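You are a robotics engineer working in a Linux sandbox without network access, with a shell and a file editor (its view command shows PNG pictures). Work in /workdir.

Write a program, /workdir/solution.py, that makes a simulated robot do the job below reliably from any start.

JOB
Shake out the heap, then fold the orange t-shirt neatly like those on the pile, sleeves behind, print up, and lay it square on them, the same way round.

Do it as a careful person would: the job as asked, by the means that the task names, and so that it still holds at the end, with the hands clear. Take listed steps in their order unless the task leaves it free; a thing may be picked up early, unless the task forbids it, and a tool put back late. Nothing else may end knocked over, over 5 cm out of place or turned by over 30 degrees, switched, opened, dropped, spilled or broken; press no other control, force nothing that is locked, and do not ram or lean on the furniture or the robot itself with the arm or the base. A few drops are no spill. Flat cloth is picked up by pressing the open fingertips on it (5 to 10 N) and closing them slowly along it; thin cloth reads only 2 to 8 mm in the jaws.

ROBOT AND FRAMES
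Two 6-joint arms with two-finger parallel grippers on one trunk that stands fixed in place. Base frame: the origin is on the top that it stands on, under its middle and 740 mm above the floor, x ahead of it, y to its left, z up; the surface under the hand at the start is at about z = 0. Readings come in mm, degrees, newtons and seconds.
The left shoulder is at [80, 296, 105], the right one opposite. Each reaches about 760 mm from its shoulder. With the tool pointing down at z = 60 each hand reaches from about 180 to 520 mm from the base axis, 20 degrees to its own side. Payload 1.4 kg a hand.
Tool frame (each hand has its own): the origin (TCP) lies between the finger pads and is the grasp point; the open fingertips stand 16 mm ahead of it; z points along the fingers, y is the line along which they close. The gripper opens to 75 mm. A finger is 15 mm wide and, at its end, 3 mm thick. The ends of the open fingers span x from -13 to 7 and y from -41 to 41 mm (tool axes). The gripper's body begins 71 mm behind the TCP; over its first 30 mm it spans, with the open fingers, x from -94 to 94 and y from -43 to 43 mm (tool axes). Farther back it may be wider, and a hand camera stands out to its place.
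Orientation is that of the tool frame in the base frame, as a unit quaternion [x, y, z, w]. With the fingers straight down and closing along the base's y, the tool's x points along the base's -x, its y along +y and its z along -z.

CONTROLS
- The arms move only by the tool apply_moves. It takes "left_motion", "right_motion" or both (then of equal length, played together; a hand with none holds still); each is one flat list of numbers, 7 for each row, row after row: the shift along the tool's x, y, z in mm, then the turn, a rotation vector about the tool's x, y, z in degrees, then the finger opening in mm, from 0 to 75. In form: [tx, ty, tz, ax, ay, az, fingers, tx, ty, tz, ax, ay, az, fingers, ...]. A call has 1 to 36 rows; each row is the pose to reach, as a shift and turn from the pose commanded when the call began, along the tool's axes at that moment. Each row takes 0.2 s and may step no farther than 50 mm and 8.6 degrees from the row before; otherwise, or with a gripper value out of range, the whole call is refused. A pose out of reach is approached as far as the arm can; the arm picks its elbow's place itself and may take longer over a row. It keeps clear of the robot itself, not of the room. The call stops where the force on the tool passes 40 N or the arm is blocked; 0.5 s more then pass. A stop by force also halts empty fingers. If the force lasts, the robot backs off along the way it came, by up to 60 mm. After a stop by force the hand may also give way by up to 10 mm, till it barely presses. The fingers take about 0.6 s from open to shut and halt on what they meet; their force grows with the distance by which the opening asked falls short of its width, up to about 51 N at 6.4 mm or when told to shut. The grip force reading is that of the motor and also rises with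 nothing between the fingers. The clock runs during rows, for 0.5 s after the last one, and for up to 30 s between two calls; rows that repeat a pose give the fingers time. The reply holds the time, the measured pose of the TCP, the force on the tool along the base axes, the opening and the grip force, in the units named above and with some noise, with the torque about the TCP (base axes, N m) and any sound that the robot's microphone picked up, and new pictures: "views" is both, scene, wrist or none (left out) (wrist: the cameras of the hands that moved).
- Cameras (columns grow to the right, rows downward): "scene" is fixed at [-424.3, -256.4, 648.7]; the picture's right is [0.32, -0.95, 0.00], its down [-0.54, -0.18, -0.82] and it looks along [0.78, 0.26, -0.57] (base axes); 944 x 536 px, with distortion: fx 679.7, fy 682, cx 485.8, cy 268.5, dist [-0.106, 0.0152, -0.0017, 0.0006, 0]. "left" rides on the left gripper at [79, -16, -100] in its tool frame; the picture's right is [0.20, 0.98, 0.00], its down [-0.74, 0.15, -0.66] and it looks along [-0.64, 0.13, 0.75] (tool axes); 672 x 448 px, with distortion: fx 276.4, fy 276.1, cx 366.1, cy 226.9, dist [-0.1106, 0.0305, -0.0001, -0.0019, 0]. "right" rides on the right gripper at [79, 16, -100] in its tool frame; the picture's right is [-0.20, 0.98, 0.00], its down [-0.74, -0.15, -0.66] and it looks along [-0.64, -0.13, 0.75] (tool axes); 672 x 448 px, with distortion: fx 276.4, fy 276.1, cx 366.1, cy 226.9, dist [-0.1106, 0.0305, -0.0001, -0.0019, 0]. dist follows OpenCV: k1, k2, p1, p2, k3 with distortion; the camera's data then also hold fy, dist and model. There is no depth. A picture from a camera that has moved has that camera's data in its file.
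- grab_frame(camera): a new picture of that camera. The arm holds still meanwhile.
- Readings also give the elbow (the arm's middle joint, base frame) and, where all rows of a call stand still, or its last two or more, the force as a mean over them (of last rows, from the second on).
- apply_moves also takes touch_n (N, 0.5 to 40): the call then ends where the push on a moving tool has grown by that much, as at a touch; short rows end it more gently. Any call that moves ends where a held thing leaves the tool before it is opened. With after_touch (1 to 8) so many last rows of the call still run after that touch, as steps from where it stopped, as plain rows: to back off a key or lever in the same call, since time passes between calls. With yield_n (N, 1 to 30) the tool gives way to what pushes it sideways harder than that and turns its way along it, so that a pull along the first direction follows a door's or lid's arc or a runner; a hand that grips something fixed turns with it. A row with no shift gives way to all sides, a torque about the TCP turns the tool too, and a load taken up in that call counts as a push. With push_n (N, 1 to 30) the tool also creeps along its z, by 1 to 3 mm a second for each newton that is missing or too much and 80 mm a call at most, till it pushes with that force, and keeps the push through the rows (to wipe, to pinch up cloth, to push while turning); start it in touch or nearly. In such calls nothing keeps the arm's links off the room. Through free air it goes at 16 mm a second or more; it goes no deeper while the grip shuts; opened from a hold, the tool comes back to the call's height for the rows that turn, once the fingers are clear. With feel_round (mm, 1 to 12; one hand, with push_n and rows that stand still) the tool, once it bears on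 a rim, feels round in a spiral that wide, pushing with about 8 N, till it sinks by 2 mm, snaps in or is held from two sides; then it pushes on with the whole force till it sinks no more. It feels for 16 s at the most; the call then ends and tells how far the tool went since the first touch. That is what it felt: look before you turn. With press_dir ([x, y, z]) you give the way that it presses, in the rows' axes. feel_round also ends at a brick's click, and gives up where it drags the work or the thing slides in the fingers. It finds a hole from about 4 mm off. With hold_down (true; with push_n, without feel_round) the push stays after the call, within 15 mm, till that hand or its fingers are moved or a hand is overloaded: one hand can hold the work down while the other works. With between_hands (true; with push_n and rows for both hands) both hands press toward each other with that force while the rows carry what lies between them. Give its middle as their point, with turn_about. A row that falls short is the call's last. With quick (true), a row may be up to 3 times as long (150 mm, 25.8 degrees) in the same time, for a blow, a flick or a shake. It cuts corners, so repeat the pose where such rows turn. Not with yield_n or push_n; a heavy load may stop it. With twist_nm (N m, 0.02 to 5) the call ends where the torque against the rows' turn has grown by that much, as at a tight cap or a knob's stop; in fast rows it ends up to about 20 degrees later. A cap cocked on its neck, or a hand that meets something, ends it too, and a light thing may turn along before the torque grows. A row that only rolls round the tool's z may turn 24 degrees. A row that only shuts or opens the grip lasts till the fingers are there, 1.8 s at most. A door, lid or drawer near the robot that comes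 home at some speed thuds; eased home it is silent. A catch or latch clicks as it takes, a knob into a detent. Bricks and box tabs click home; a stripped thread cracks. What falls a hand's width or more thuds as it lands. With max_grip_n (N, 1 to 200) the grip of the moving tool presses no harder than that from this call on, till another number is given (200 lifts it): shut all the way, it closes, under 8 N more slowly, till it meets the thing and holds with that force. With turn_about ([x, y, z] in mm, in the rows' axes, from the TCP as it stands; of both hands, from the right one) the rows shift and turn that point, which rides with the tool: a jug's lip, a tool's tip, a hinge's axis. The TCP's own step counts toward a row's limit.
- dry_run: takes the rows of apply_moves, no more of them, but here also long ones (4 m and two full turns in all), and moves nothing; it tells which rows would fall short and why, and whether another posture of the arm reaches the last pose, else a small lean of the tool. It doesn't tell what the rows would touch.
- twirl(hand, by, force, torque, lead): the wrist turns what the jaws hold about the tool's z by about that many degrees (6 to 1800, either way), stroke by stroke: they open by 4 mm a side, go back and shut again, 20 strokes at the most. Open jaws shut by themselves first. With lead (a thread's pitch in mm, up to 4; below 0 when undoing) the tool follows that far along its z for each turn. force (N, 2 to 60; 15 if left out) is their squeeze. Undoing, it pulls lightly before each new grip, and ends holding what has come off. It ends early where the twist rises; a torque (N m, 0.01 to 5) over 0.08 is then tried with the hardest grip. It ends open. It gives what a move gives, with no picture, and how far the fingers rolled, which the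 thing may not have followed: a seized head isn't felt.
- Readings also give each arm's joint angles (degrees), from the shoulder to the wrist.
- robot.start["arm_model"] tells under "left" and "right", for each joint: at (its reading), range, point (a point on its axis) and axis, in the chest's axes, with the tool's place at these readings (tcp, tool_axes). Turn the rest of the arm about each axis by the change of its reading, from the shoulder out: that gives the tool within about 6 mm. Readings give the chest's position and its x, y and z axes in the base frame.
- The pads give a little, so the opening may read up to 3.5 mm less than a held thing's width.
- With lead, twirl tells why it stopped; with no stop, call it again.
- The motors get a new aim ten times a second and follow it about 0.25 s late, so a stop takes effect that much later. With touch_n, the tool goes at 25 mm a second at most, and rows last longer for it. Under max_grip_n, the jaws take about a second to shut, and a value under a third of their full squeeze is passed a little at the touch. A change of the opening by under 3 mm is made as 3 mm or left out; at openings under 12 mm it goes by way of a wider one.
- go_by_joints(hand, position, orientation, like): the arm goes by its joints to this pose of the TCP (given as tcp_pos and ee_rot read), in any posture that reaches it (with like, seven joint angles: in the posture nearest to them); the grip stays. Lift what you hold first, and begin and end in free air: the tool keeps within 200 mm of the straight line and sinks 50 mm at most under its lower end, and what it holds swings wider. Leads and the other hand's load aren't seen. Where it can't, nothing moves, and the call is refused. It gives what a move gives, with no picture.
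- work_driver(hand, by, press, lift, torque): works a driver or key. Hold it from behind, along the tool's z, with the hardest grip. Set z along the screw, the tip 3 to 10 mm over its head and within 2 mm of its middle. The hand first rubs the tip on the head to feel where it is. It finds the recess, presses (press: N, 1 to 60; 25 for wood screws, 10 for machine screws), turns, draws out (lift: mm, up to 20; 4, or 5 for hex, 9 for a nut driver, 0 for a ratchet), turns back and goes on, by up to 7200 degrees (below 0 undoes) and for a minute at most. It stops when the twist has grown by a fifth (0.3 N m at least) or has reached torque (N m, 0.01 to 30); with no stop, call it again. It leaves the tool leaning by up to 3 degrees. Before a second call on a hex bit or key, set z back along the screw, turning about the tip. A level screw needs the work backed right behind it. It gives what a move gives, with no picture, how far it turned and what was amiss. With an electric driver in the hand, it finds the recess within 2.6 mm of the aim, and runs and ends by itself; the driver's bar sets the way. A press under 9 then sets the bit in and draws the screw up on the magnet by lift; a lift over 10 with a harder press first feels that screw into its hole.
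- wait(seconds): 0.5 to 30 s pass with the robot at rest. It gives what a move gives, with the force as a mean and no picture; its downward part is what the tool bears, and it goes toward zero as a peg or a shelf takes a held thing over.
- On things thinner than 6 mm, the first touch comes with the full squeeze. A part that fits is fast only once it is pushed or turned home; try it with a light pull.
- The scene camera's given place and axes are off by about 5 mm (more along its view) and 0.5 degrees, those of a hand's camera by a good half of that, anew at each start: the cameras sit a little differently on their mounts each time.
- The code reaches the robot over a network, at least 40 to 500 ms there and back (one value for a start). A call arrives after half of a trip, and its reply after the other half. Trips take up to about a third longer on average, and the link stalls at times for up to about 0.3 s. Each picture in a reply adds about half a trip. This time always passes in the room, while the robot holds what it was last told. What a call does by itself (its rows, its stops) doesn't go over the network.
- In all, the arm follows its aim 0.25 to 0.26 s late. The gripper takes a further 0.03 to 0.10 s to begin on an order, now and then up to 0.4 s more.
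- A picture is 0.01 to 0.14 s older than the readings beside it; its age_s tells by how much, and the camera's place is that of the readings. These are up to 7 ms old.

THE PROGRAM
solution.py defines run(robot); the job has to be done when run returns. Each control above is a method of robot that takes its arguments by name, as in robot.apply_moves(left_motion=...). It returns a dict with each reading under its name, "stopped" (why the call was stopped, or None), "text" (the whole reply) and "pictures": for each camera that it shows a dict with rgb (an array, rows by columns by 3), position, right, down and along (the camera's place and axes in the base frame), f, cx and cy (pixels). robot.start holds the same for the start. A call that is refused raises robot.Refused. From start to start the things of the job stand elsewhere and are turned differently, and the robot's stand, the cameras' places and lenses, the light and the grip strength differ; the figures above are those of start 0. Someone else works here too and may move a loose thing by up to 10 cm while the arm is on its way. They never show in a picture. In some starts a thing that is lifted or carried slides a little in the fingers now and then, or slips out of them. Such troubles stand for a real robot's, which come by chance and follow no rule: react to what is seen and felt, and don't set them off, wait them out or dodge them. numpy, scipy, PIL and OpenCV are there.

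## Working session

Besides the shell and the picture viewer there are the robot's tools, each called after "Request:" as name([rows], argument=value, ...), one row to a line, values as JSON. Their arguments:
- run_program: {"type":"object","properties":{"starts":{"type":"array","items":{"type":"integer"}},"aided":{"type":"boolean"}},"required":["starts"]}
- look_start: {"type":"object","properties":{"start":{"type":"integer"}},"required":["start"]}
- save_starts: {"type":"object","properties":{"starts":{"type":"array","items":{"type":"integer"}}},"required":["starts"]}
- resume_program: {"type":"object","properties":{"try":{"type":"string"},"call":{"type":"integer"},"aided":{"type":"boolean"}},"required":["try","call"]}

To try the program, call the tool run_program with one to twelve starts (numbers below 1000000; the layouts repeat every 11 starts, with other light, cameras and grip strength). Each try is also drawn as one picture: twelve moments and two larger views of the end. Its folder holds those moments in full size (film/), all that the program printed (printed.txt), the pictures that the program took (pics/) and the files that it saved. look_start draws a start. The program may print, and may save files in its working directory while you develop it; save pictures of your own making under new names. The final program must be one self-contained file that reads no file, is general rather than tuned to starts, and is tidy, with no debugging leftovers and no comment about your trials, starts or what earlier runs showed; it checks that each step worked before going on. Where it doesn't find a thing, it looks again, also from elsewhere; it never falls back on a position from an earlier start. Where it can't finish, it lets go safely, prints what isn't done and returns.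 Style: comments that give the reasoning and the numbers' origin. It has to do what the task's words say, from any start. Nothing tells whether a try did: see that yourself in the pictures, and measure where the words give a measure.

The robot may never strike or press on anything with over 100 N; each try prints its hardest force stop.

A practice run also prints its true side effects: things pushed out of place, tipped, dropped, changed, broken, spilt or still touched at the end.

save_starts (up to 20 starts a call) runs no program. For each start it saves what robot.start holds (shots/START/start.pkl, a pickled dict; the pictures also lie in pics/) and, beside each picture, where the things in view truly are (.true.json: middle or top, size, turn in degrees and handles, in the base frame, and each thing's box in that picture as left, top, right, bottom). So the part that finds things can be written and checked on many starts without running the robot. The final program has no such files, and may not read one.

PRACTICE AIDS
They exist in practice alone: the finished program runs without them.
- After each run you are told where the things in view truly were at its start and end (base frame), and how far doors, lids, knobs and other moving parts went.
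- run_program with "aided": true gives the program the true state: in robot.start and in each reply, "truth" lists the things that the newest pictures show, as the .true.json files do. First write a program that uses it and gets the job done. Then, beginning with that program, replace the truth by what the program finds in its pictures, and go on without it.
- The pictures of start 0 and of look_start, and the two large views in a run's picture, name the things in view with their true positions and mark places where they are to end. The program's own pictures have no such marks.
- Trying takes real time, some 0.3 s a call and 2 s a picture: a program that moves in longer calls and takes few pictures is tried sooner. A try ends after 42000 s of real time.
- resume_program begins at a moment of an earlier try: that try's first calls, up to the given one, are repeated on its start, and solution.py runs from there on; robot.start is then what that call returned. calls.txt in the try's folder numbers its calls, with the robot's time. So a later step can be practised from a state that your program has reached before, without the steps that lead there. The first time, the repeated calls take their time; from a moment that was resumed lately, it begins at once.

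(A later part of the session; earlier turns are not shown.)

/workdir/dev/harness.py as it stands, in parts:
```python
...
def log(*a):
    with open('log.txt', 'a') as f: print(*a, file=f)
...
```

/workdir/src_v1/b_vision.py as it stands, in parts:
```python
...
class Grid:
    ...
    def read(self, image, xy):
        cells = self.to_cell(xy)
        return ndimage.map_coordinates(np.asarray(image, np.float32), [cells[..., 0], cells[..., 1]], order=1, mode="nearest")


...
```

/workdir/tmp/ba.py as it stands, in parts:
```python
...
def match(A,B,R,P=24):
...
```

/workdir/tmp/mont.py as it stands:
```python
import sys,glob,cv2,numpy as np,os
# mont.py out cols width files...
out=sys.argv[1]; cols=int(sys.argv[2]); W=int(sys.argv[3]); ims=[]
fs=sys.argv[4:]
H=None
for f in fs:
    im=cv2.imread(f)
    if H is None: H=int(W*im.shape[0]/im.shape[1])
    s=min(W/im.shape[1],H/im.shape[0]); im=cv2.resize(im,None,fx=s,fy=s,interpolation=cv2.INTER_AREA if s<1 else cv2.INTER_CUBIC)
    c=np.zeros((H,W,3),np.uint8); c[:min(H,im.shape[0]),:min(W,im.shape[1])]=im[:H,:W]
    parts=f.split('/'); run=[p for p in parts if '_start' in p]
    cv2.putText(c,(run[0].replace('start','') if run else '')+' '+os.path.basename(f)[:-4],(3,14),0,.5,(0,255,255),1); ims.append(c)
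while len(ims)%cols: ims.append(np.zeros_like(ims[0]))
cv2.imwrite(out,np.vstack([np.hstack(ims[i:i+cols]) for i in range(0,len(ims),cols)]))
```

View /workdir/tmp/m1.jpg

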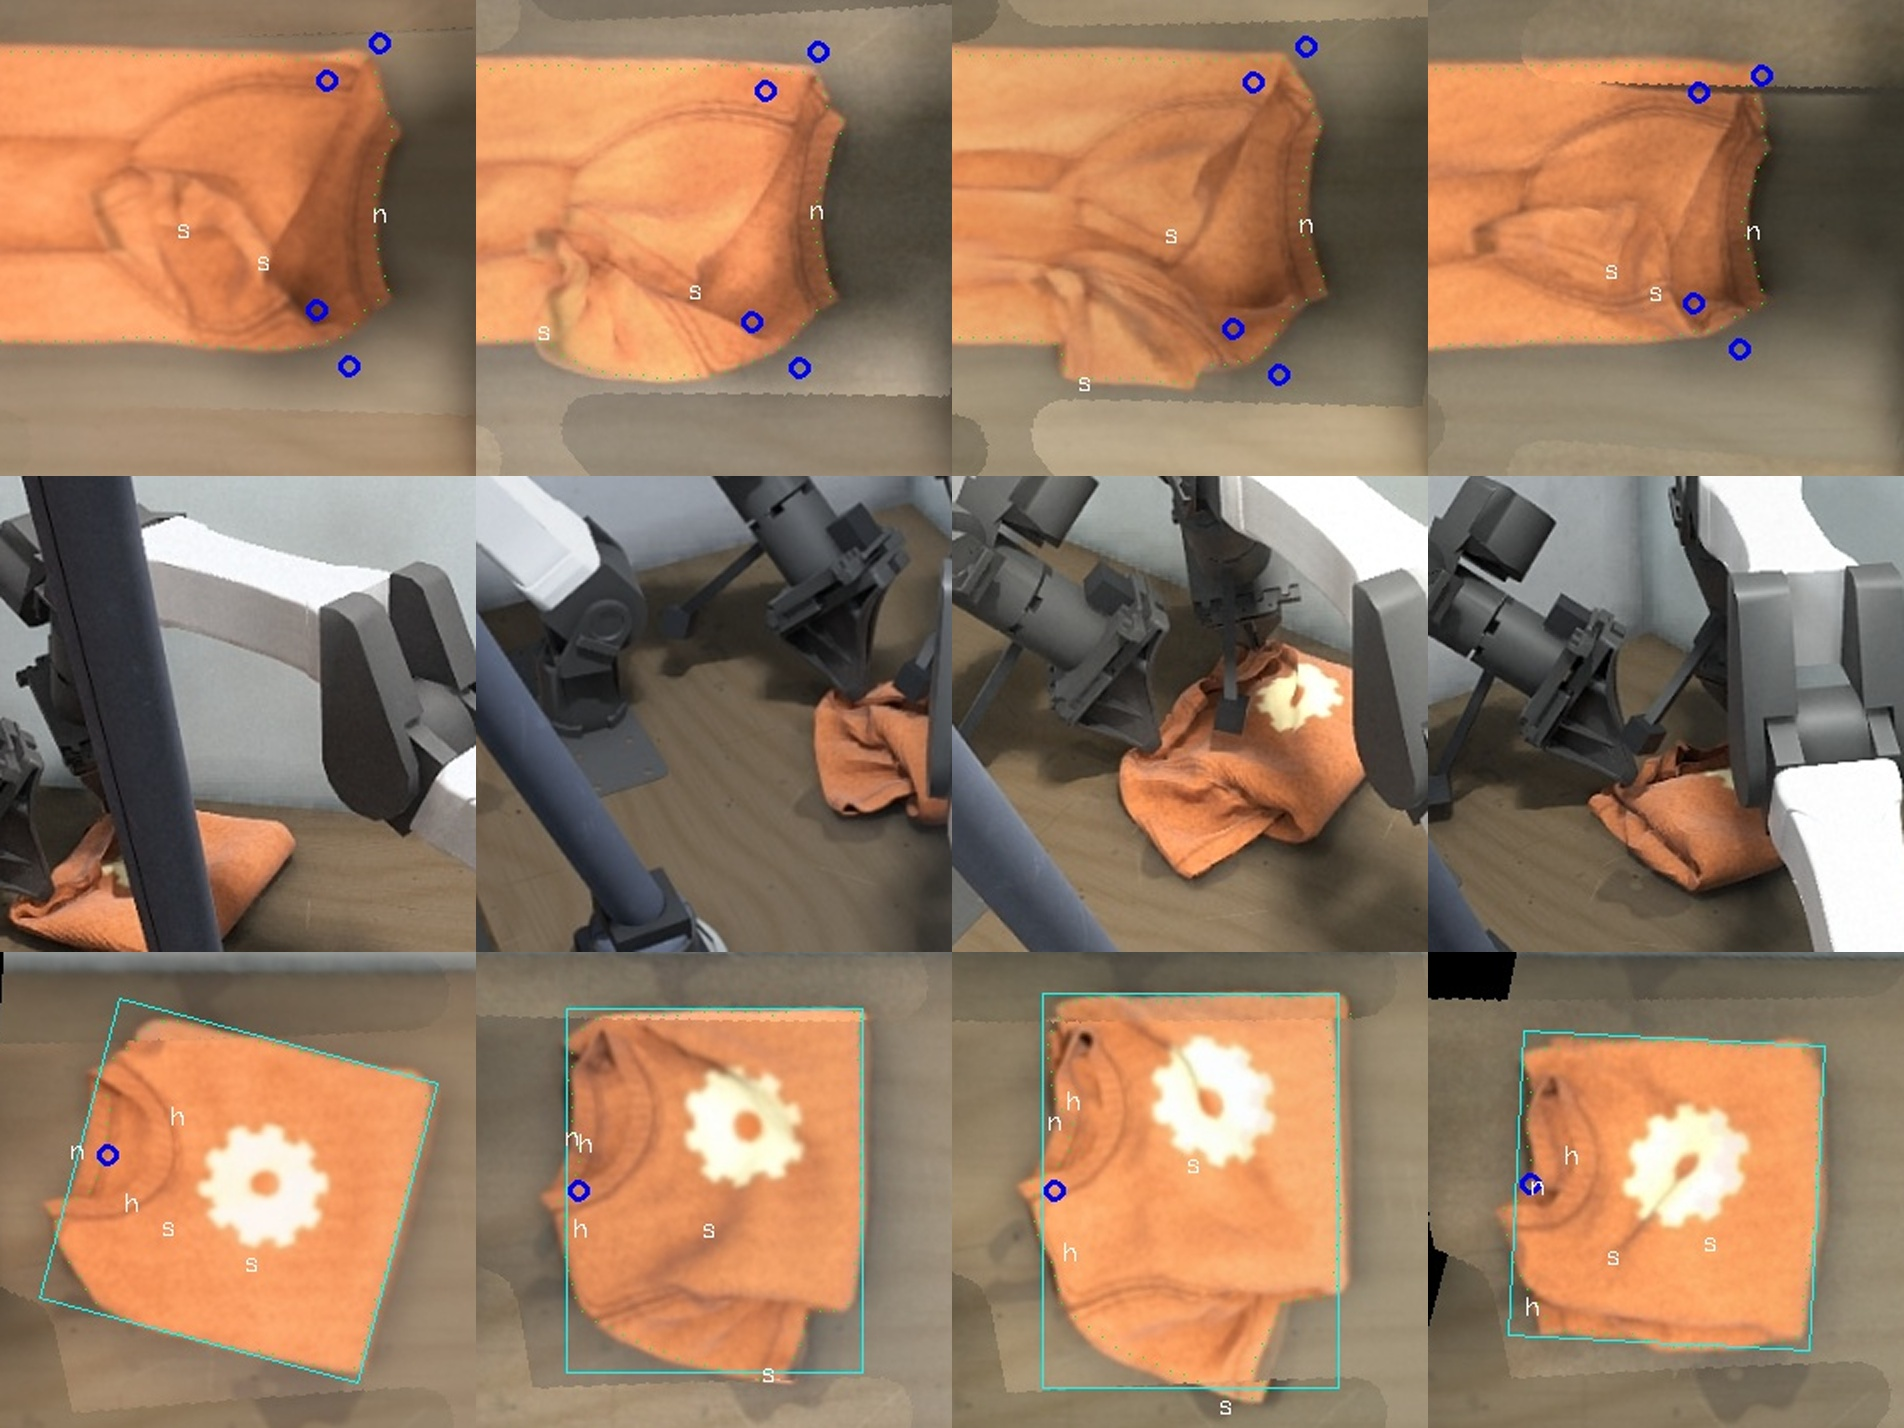

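```bash
cd /workdir; r=runs/031_start; ls ${r}42 | tr '\n' ' '; python tmp/mont.py tmp/m1.jpg 4 480 ${r}42/v2[0-9]_*.jpg; sed -n '/view 24 packet/,/view 26/p' ${r}42/log.txt | grep -v truth | cut -c1-200;  python tmp/mont.py tmp/m2.jpg 6 320 ${r}36/v*_*.jpg ${r}33/v*_*.jpg ${r}43/v*_*.jpg
```

```text
calib.pkl calls.txt film film.png h18_down_s.jpg h21_push_s.jpg h22_push_s.jpg h24_over_s.jpg h25_over_s.jpg h26_push_s.jpg h27_push_s.jpg log.txt pics printed.txt solution.py state.pkl v01.pkl v01_pile.jpg v02.pkl v02_take.jpg v03.pkl v03_spread.jpg v04.pkl v04_spread.jpg v05.pkl v05_spread.jpg v06.pkl v06_spread.jpg v07.pkl v07_spread.jpg v08.pkl v08_spread.jpg v09.pkl v09_spread.jpg v10.pkl v10_take.jpg v11.pkl v11_take.jpg v12.pkl v12_spread.jpg v13.pkl v13_hem.jpg v14.pkl v14_side95.jpg v15.pkl v15_strip.jpg v16.pkl v16_fold1.jpg v17.pkl v17_strip.jpg v18.pkl v18_half.jpg v19.pkl v19_packet.jpg v20.pkl v20_packet.jpg v21.pkl v21_pile.jpg v22.pkl v22_pile.jpg v23.pkl v23_pile.jpg v24.pkl v24_packet.jpg v25.pkl v25_packet.jpg v26.pkl v26_packet.jpg v27.pkl v27_pile.jpg v28.pkl v28_pile.jpg v29.pkl v29_packet.jpg   view 24 packet call 243 area 29600 unseen 0
  print 3524.0 [-13.9  -9.6] extent [-91.3 -87. ] [94.1 89.2] like [192.4 176.4]
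  plan [75, 56, 4, 80, 195, 33, 48, 31, 0, 0, 0]
  plan [290, 256, 54, 6, 2, 0, 51, 32, 1, 0, 0]
#244 apply 15 rows t=598.6 wall=6681  | l [170. 214. 127.] F[ 1. -0.  0.] o62.9 g0 | r [309.  19. 130.] F[-2. -1. -1.] o62.5 g0
#245 apply 2 rows t=599.7 wall=6684  | l [192. 180.  95.] F[-0.  1. -0.] o62.9 g0 | r [283.  58. 104.] F[-2. -1. -1.] o62.5 g0
#246 apply 4 rows t=601.4 wall=6696  | l [193. 181.  32.] F[-2.  3.  7.] o62.9 g0 | r [284.  59.  42.] F[-1. -2.  1.] o62.5 g0
level {'left': np.float64(2.509857431436977), 'right': np.float64(4.03931984191739)}
#247 apply 4 rows t=603.0 wall=6715  | l [211. 161.  31.] F[-1.  3.  5.] o62.9 g0 | r [268.  78.  43.] F[ 2. -1.  2.] o62.5 g0
#248 apply 8 rows t=605.4 wall=6776  | l [208. 167.  19.] F[ 1. -3.  2.] o8.1 g38 | r [270.  76.  32.] F[-1.  2.  2.] o7.0 g37
#249 apply 36 rows t=613.8 wall=6950  | l [152. -26. 197.] F[ 1. -5.  1.] o7.8 g34 | r [ 176. -151.  212.] F[-1.  5. -1.] o6.7 g36
#250 apply 13 rows t=617.1 wall=7004  | l [ 168. -127.  193.] F[-0. -3. -1.] o7.8 g34 | r [ 157. -256.  211.] F[-0.  3. -1.] o6.7 g35
#252 apply 20 rows t=622.4 wall=7116  | l [ 297. -130.   69.] F[ 1. -4.  0.] o7.4 g34 | r [ 290. -264.   67.] F[-1.  4.  0.] o6.7 g36
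#253 apply 9 rows t=625.0 wall=7161  | l [294. -68. 142.] F[-1.  1. -1.] o25.9 g0 | r [ 287. -325.  148.] F[-0.  0. -0.] o25.9 g0
#254 apply 15 rows t=628.8 wall=7166  | l [233. 305. 242.] F[1. 0. 1.] o74.7 g0 | r [ 229. -220.  240.] F[ 0.  0. -1.] o74.7 g0
#255 wait 0 rows t=630.0 wall=7168 
#257 apply 2 rows t=631.8 wall=7172  | l [233. 305. 242.] F[-1. -0.  1.] o74.7 g0 | r [ 200. -221.  250.] F[ 1. -1.  1.] o74.7 g0
#258 wait 0 rows t=633.0 wall=7173 
packet [ 269.9 -193.2] 10 [175.5 170.8] 0.91 [('orange', [265.0, -196.0], 0), ('blue', [265.0, -197.0], 0.0), ('grey', [271.0, -201.0], -3.0)]
  view 25 packet call 259 area 27244 unseen 0
  print 3256.0 [-8.9 -5.7] extent [-88.1 -89.1] [95.4 86.8] like [192.4 176.4]
STACK load [ 2.8  2.2 10. ] edges [[-8.6  8. ]
 [-1.5  6. ]]
  plan [36, 34, 0, 0, 16, 29, 43, 28, 0, 0, 0]
  plan [36, 34, 0, 0, 16, 29, 44, 30, 2, 0, 0]
#260 apply 17 rows t=638.6 wall=7183  | l [274. -56. 156.] F[ 1. -2.  0.] o62.9 g0 | r [ 309. -320.  161.] F[-1.  2. -1.] o62.9 g0
#261 apply 2 rows t=639.8 wall=7184  | l [280. -99. 130.] F[-1.  1. -0.] o62.9 g0 | r [ 304. -276.  138.] F[ 2. -2.  1.] o62.9 g0
#262 apply 4 rows t=641.4 wall=7187  | l [ 282. -102.   67.] F[0. 0. 0.] o62.9 g0 | r [ 303. -276.   73.] F[ 0. -0.  0.] o62.9 g0
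level {'left': np.float64(41.545815682846595), 'right': np.float64(39.22105088458743)}
#263 apply 4 rows t=643.0 wall=7202  | l [ 283. -114.   58.] F[-1.  3.  0.] o62.9 g1 | r [ 305. -257.   71.] F[ 1. -4.  2.] o62.9 g1
#264 apply 8 rows t=645.4 wall=7261  | l [ 286. -115.   56.] F[1. 1. 5.] o5.2 g56 | r [ 312. -272.   54.] F[ 0. -1.  1.] o0.0 g43
#265 apply 9 rows t=648.0 wall=7307  | l [274. -66. 132.] F[ 1. -1.  1.] o44.8 g0 | r [ 294. -313.  137.] F[ 0.  0. -0.] o45.1 g0
MISSED
  plan [36, 34, 0, 0, 16, 29, 43, 28, 0, 0, 0]
  plan [36, 34, 0, 0, 16, 29, 44, 30, 2, 0, 0]
#266 apply 1 rows t=650.1 wall=7314  | l [274. -58. 155.] F[-0.  1. -1.] o61.8 g0 | r [ 309. -321.  161.] F[-1.  1. -0.] o62.2 g0
#267 apply 2 rows t=651.3 wall=7317  | l [ 281. -100.  131.] F[-1.  2. -1.] o61.8 g0 | r [ 303. -276.  138.] F[ 1. -1.  1.] o62.2 g0
#268 apply 4 rows t=652.9 wall=7324  | l [ 282. -102.   67.] F[ 0. -1.  1.] o61.8 g0 | r [ 304. -276.   75.] F[ 0. -1.  1.] o62.2 g0
level {'left': np.float64(41.73087292189361), 'right': np.float64(41.166268942632556)}
#269 apply 4 rows t=654.5 wall=7344  | l [ 287. -123.   66.] F[-1.  2.  2.] o61.8 g0 | r [ 303. -251.   74.] F[-1. -1.  2.] o62.2 g0
#270 apply 8 rows t=657.4 wall=7405  | l [ 289. -123.   58.] F[ 0. -1.  2.] o6.7 g46 | r [ 299. -255.   62.] F[0. 1. 4.] o7.0 g38
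#271 apply 20 rows t=662.2 wall=7516  | l [ 174. -125.  186.] F[-0. -2. -1.] o6.3 g46 | r [ 160. -258.  206.] F[-0.  2.  1.] o7.0 g38
#273 apply 20 rows t=667.5 wall=7649  | l [ 294. -127.   66.] F[-3. -2.  0.] o5.9 g44 | r [ 286. -266.   65.] F[-1.  3.  1.] o7.0 g38
#274 apply 9 rows t=670.1 wall=7699  | l [293. -69. 142.] F[-0.  1. -1.] o26.3 g0 | r [ 286. -323.  147.] F[ 0.  1. -1.] o25.9 g0
#275 apply 15 rows t=674.0 wall=7706  | l [232. 305. 242.] F[ 0. -1.  0.] o75.1 g0 | r [ 228. -221.  240.] F[ 0. -0.  2.] o75.1 g0
#276 wait 0 rows t=675.3 wall=7708 
#278 apply 1 rows t=676.7 wall=7712  | l [233. 305. 242.] F[0. 0. 0.] o75.1 g0 | r [ 216. -210.  262.] F[-1. -0.  0.] o75.1 g0
#279 wait 0 rows t=677.9 wall=7714 
packet [ 267.4 -193.1] 9 [177.3 173.5] 0.92 [('orange', [260.0, -196.0], 0), ('blue', [262.0, -205.0], 2.0), ('grey', [268.0, -203.0], -4.0)]
  view 26 packet call 280 area 28180 unseen 0
```

View /workdir/tmp/m1.jpg

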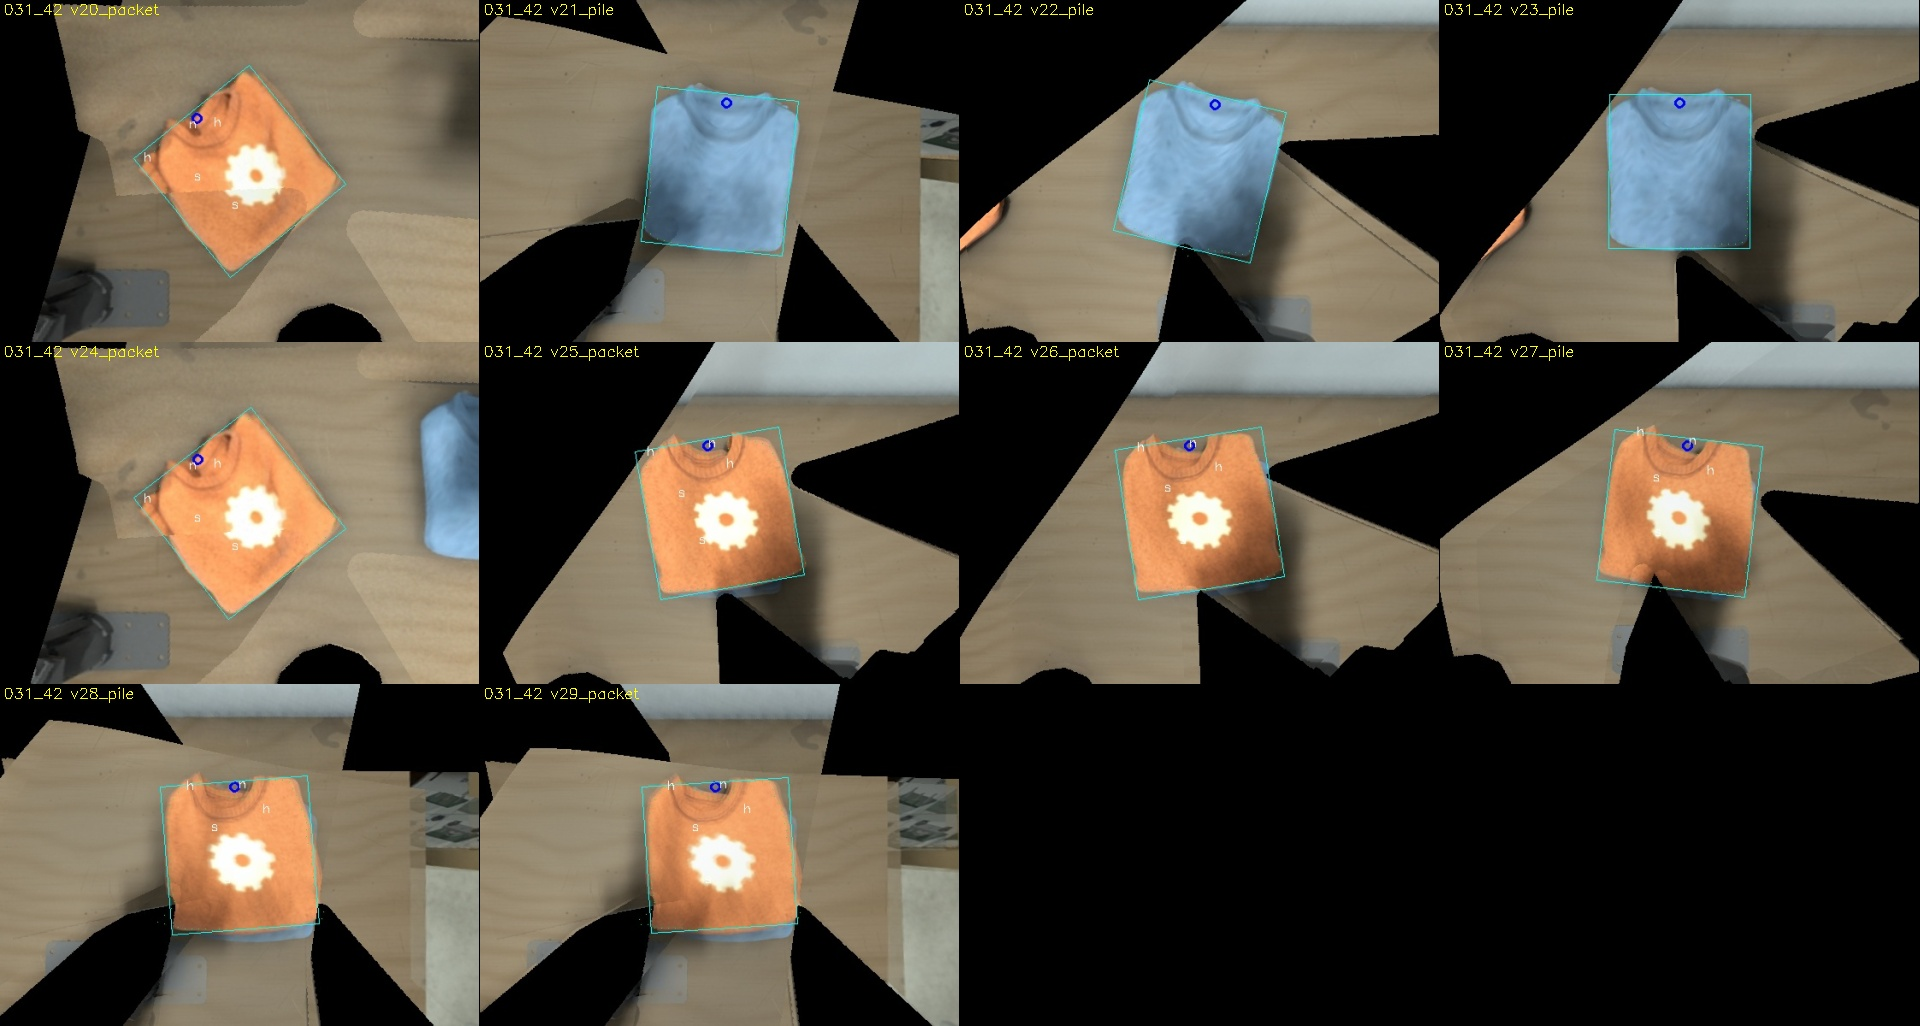

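View /workdir/tmp/m2.jpg

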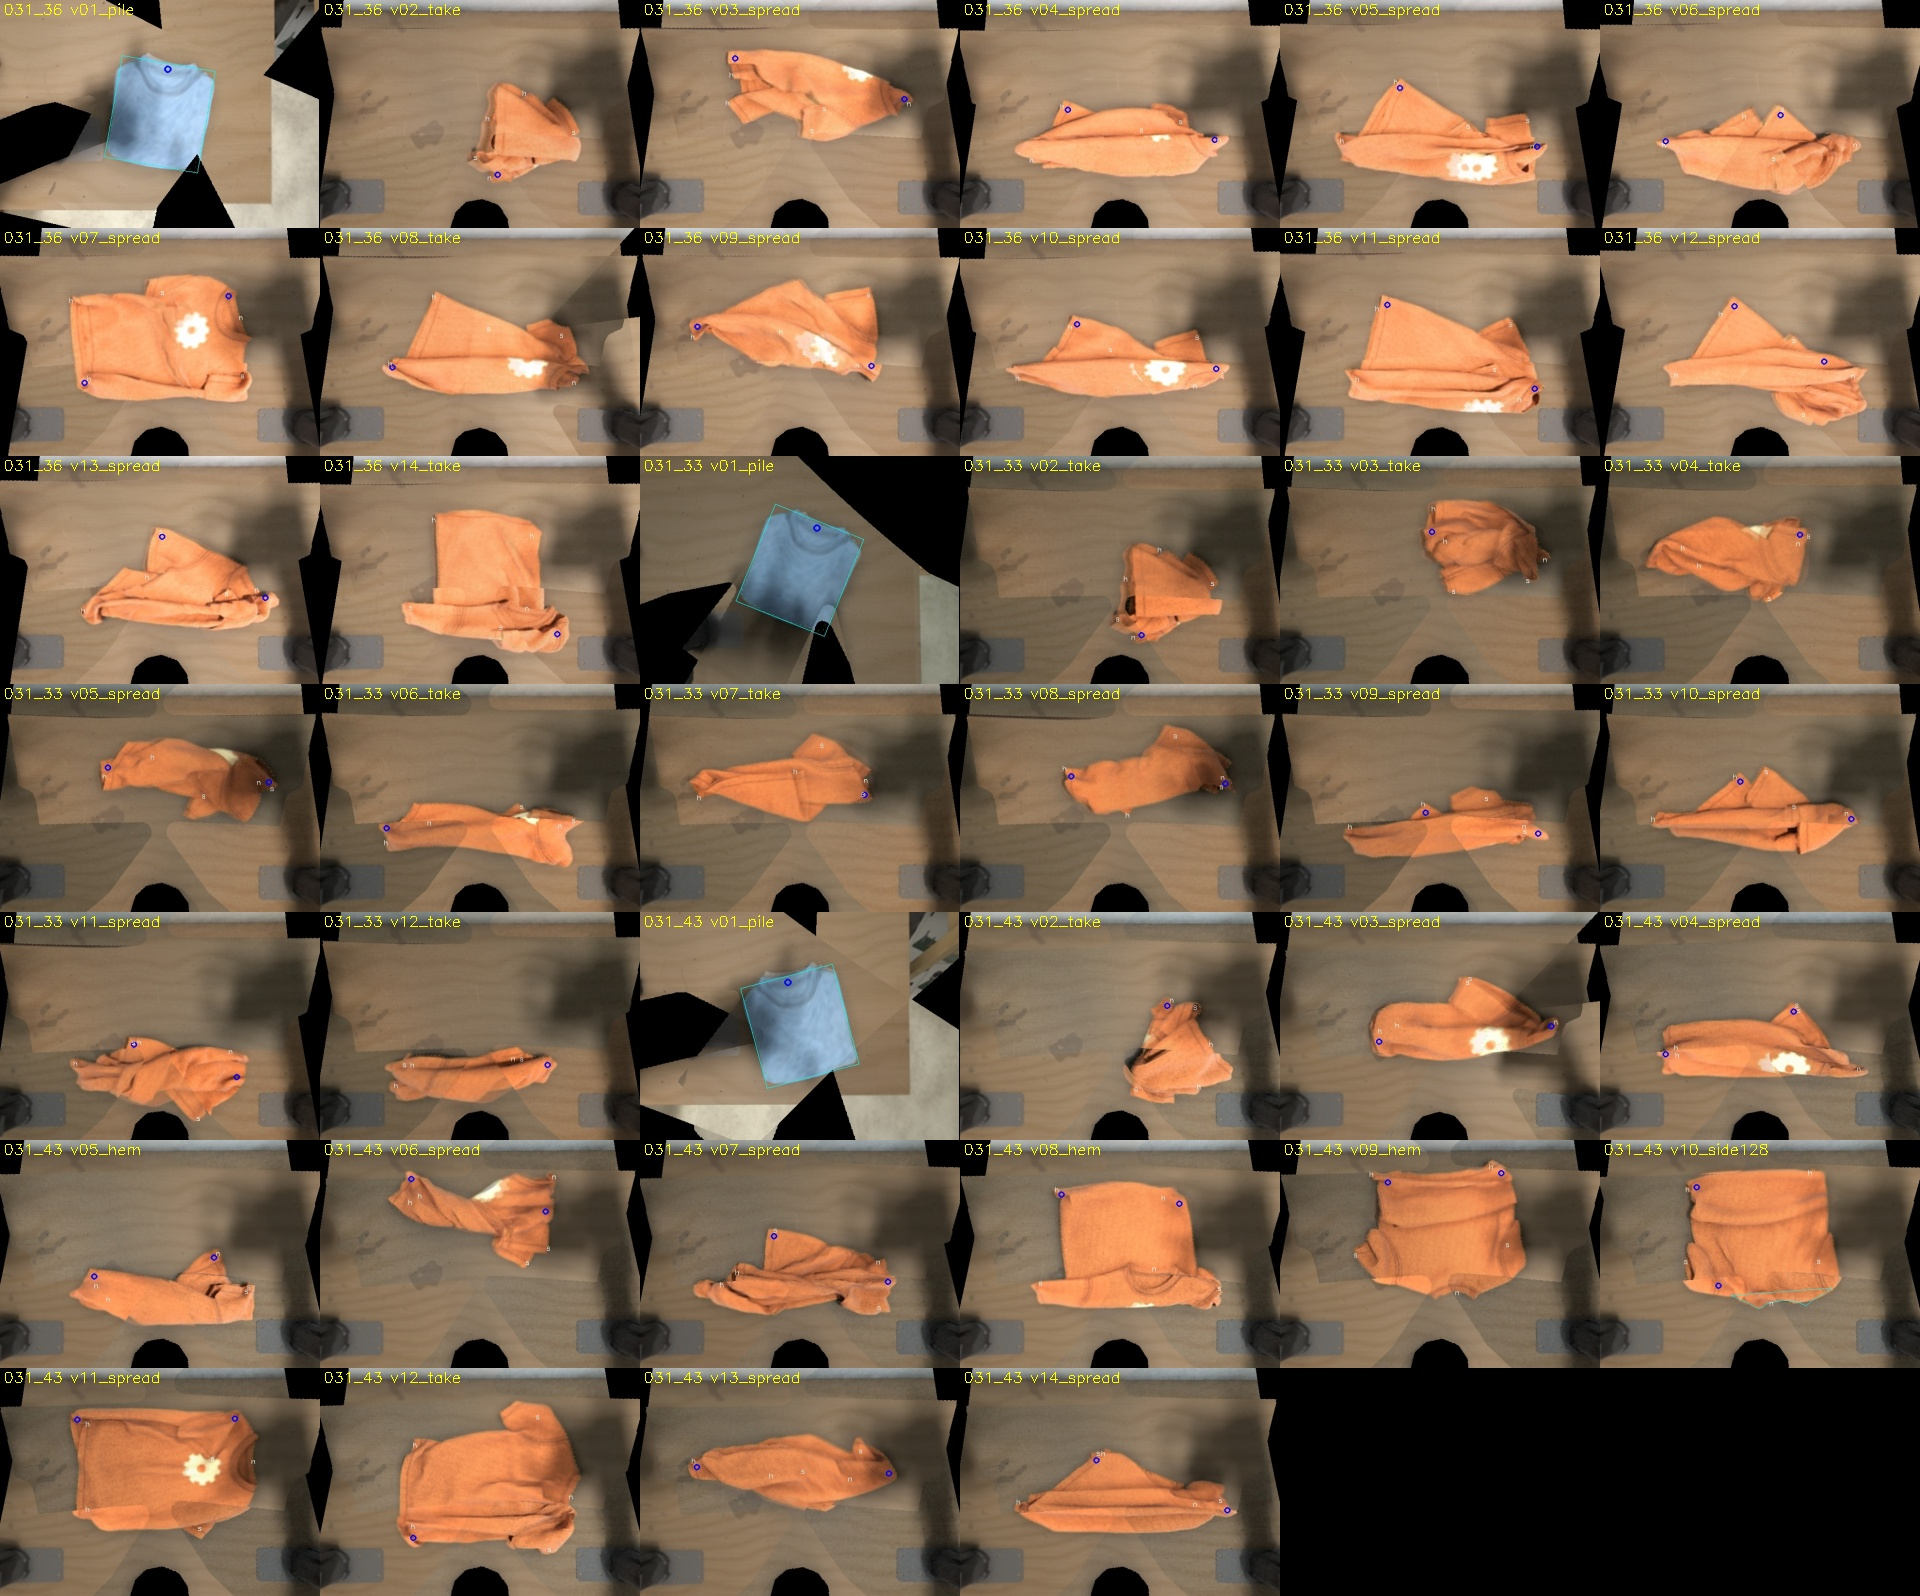

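```bash
cd /workdir; cat tmp/lv.py; cat tmp/t66.py; ls -d runs/02[2-9]_* | sed 's/_start.*//' | uniq -c; cat > tmp/t71.py <<'EOF'
import glob,re,ast,numpy as np,collections
rows=[]
for f in sorted(glob.glob('runs/0[23]*_start*/log.txt')):
    L=open(f).read().splitlines(); truth=None; ev=[]
    for i,l in enumerate(L):
        if '  truth {' in l and 'own_corners' in l: truth=ast.literal_eval(l[l.index('{'):])
        m=re.match(r'  view (\d+) (\w+) call \S* area (\d+)',l)
        if m and truth and m.group(2) not in('pile',):
            g=None
            for k in L[i+1:i+14]:
                if k.startswith('  view'): break
                p=re.findall(r'\| [lr] \[\s*(-?\d+)\.\s+(-?\d+)\.\s+(-?\d+)\.\]',k)
                if len(p)==2 and all(int(q[2])<50 for q in p): g=np.array(p,float)[:,:2]; break
            ev.append((int(m.group(1)),m.group(2),int(m.group(3)),truth,g))
    for a,b in zip(ev,ev[1:]):
        if a[1] in('spread','hem') and a[4] is not None:
            P=np.array(a[3]['own_corners']+[a[3]['neck']])[:,:2]; lab=[]
            for g in a[4]:
                d=np.linalg.norm(P-g,axis=1); k=d.argmin()
                lab.append(['h0','h1','s1','s0','n'][k] if d[k]<(45 if k<4 else 70) else '?')
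            lab.sort(); s=lab[0][0]+lab[1][0]
            if s=='hs': s+='same' if lab[0][1]==lab[1][1] else 'diag'
            rows.append((s,a[1],b[1],b[2],b[3].get('lies_open'),f[5:16],a[0]))
T=collections.defaultdict(list)
for r in rows: T[r[0]].append(r)
for k,v in sorted(T.items()):
    print(k,len(v),'open>=.55: %.2f'%np.mean([r[4]>=.55 for r in v]),'mean area %.0f'%np.mean([r[3] for r in v]),dict(collections.Counter(r[2][:4] for r in v)))
EOF
python tmp/t71.py
```

```text
import os,time,sys,glob,re,ast; ns={}
exec(open('/workdir/solution.py').read(),ns); globals().update(ns)
def loadv(path):
    out=[]
    for d in pickle.load(open(path,'rb')):
        p=Picture.__new__(Picture); p.__dict__.update(d); p.rgb=cv2.imdecode(d['rgb'],1); p.free=cv2.imdecode(d['free'],0); out.append(p)
    return out
def room_of(run):
    r=Room(); m=re.search(r'calib (\S+) (\S+) (\S+)',open(run+'/log.txt').read())
    r.far,r.left,r.right=map(float,m.groups()) if m else (444,460,-740); return r
def truths(run):
    out={}; t=None
    for l in open(run+'/log.txt'):
        if '   truth' in l:
            try: t=ast.literal_eval(l[l.index('{'):])
            except Exception: pass
        m=re.match(r'\s+view (\d+) (\S+)',l)
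        if m: out[int(m.group(1))]=(m.group(2),t)
    return out
from lv import *
from fake import Fake
f=Fake(ns); spy=Spy(f); ns['SPY']=spy; w=Worker(spy); w.room.far=445; w.room.left,w.room.right=462,-732; f.room=w.room
for k in ('show','shots','show_box'): ns[k]=lambda *a,**k: None
ns['log']=lambda *a: None if str(a[0]).startswith('#') else print('   ',*a,flush=True)
class Stop(Exception): pass
def pinch(g,**k): print('PINCH',{h:(v[0].round(),round(v[1])) for h,v in g.items()}, w.pinch_postures(g)[1]); raise Stop
w.pinch=pinch
for run,v in (('029_start29',10),('029_start26',5),('029_start26',18),('029_start23',11),('029_start31',7),('029_start30',11)):
    s=Sight(loadv('/workdir/runs/%s/v%02d.pkl'%(run,v)),w.room); w.find_shirt=lambda: s; print(run,v)
    try: print(w.shake_out())
    except Stop: pass
      1 runs/022
      1 runs/023
      1 runs/024
      1 runs/025
      1 runs/026
      1 runs/027
     12 runs/028
     12 runs/029
?h 15 open>=.55: 0.33 mean area 58075 {'spre': 12, 'take': 2, 'hem': 1}
?n 1 open>=.55: 0.00 mean area 36728 {'spre': 1}
?s 9 open>=.55: 0.56 mean area 61436 {'hem': 5, 'spre': 4}
hh 29 open>=.55: 1.00 mean area 84582 {'side': 21, 'hem': 5, 'spre': 3}
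hn 28 open>=.55: 0.00 mean area 43587 {'hem': 4, 'spre': 22, 'take': 2}
hsdiag 21 open>=.55: 0.05 mean area 48893 {'spre': 15, 'hem': 5, 'take': 1}
hssame 12 open>=.55: 0.67 mean area 71805 {'side': 4, 'hem': 1, 'spre': 7}
ns 10 open>=.55: 0.60 mean area 70526 {'side': 3, 'spre': 2, 'hem': 3, 'take': 2}
ss 24 open>=.55: 0.46 mean area 57420 {'hem': 18, 'spre': 3, 'take': 3}
```

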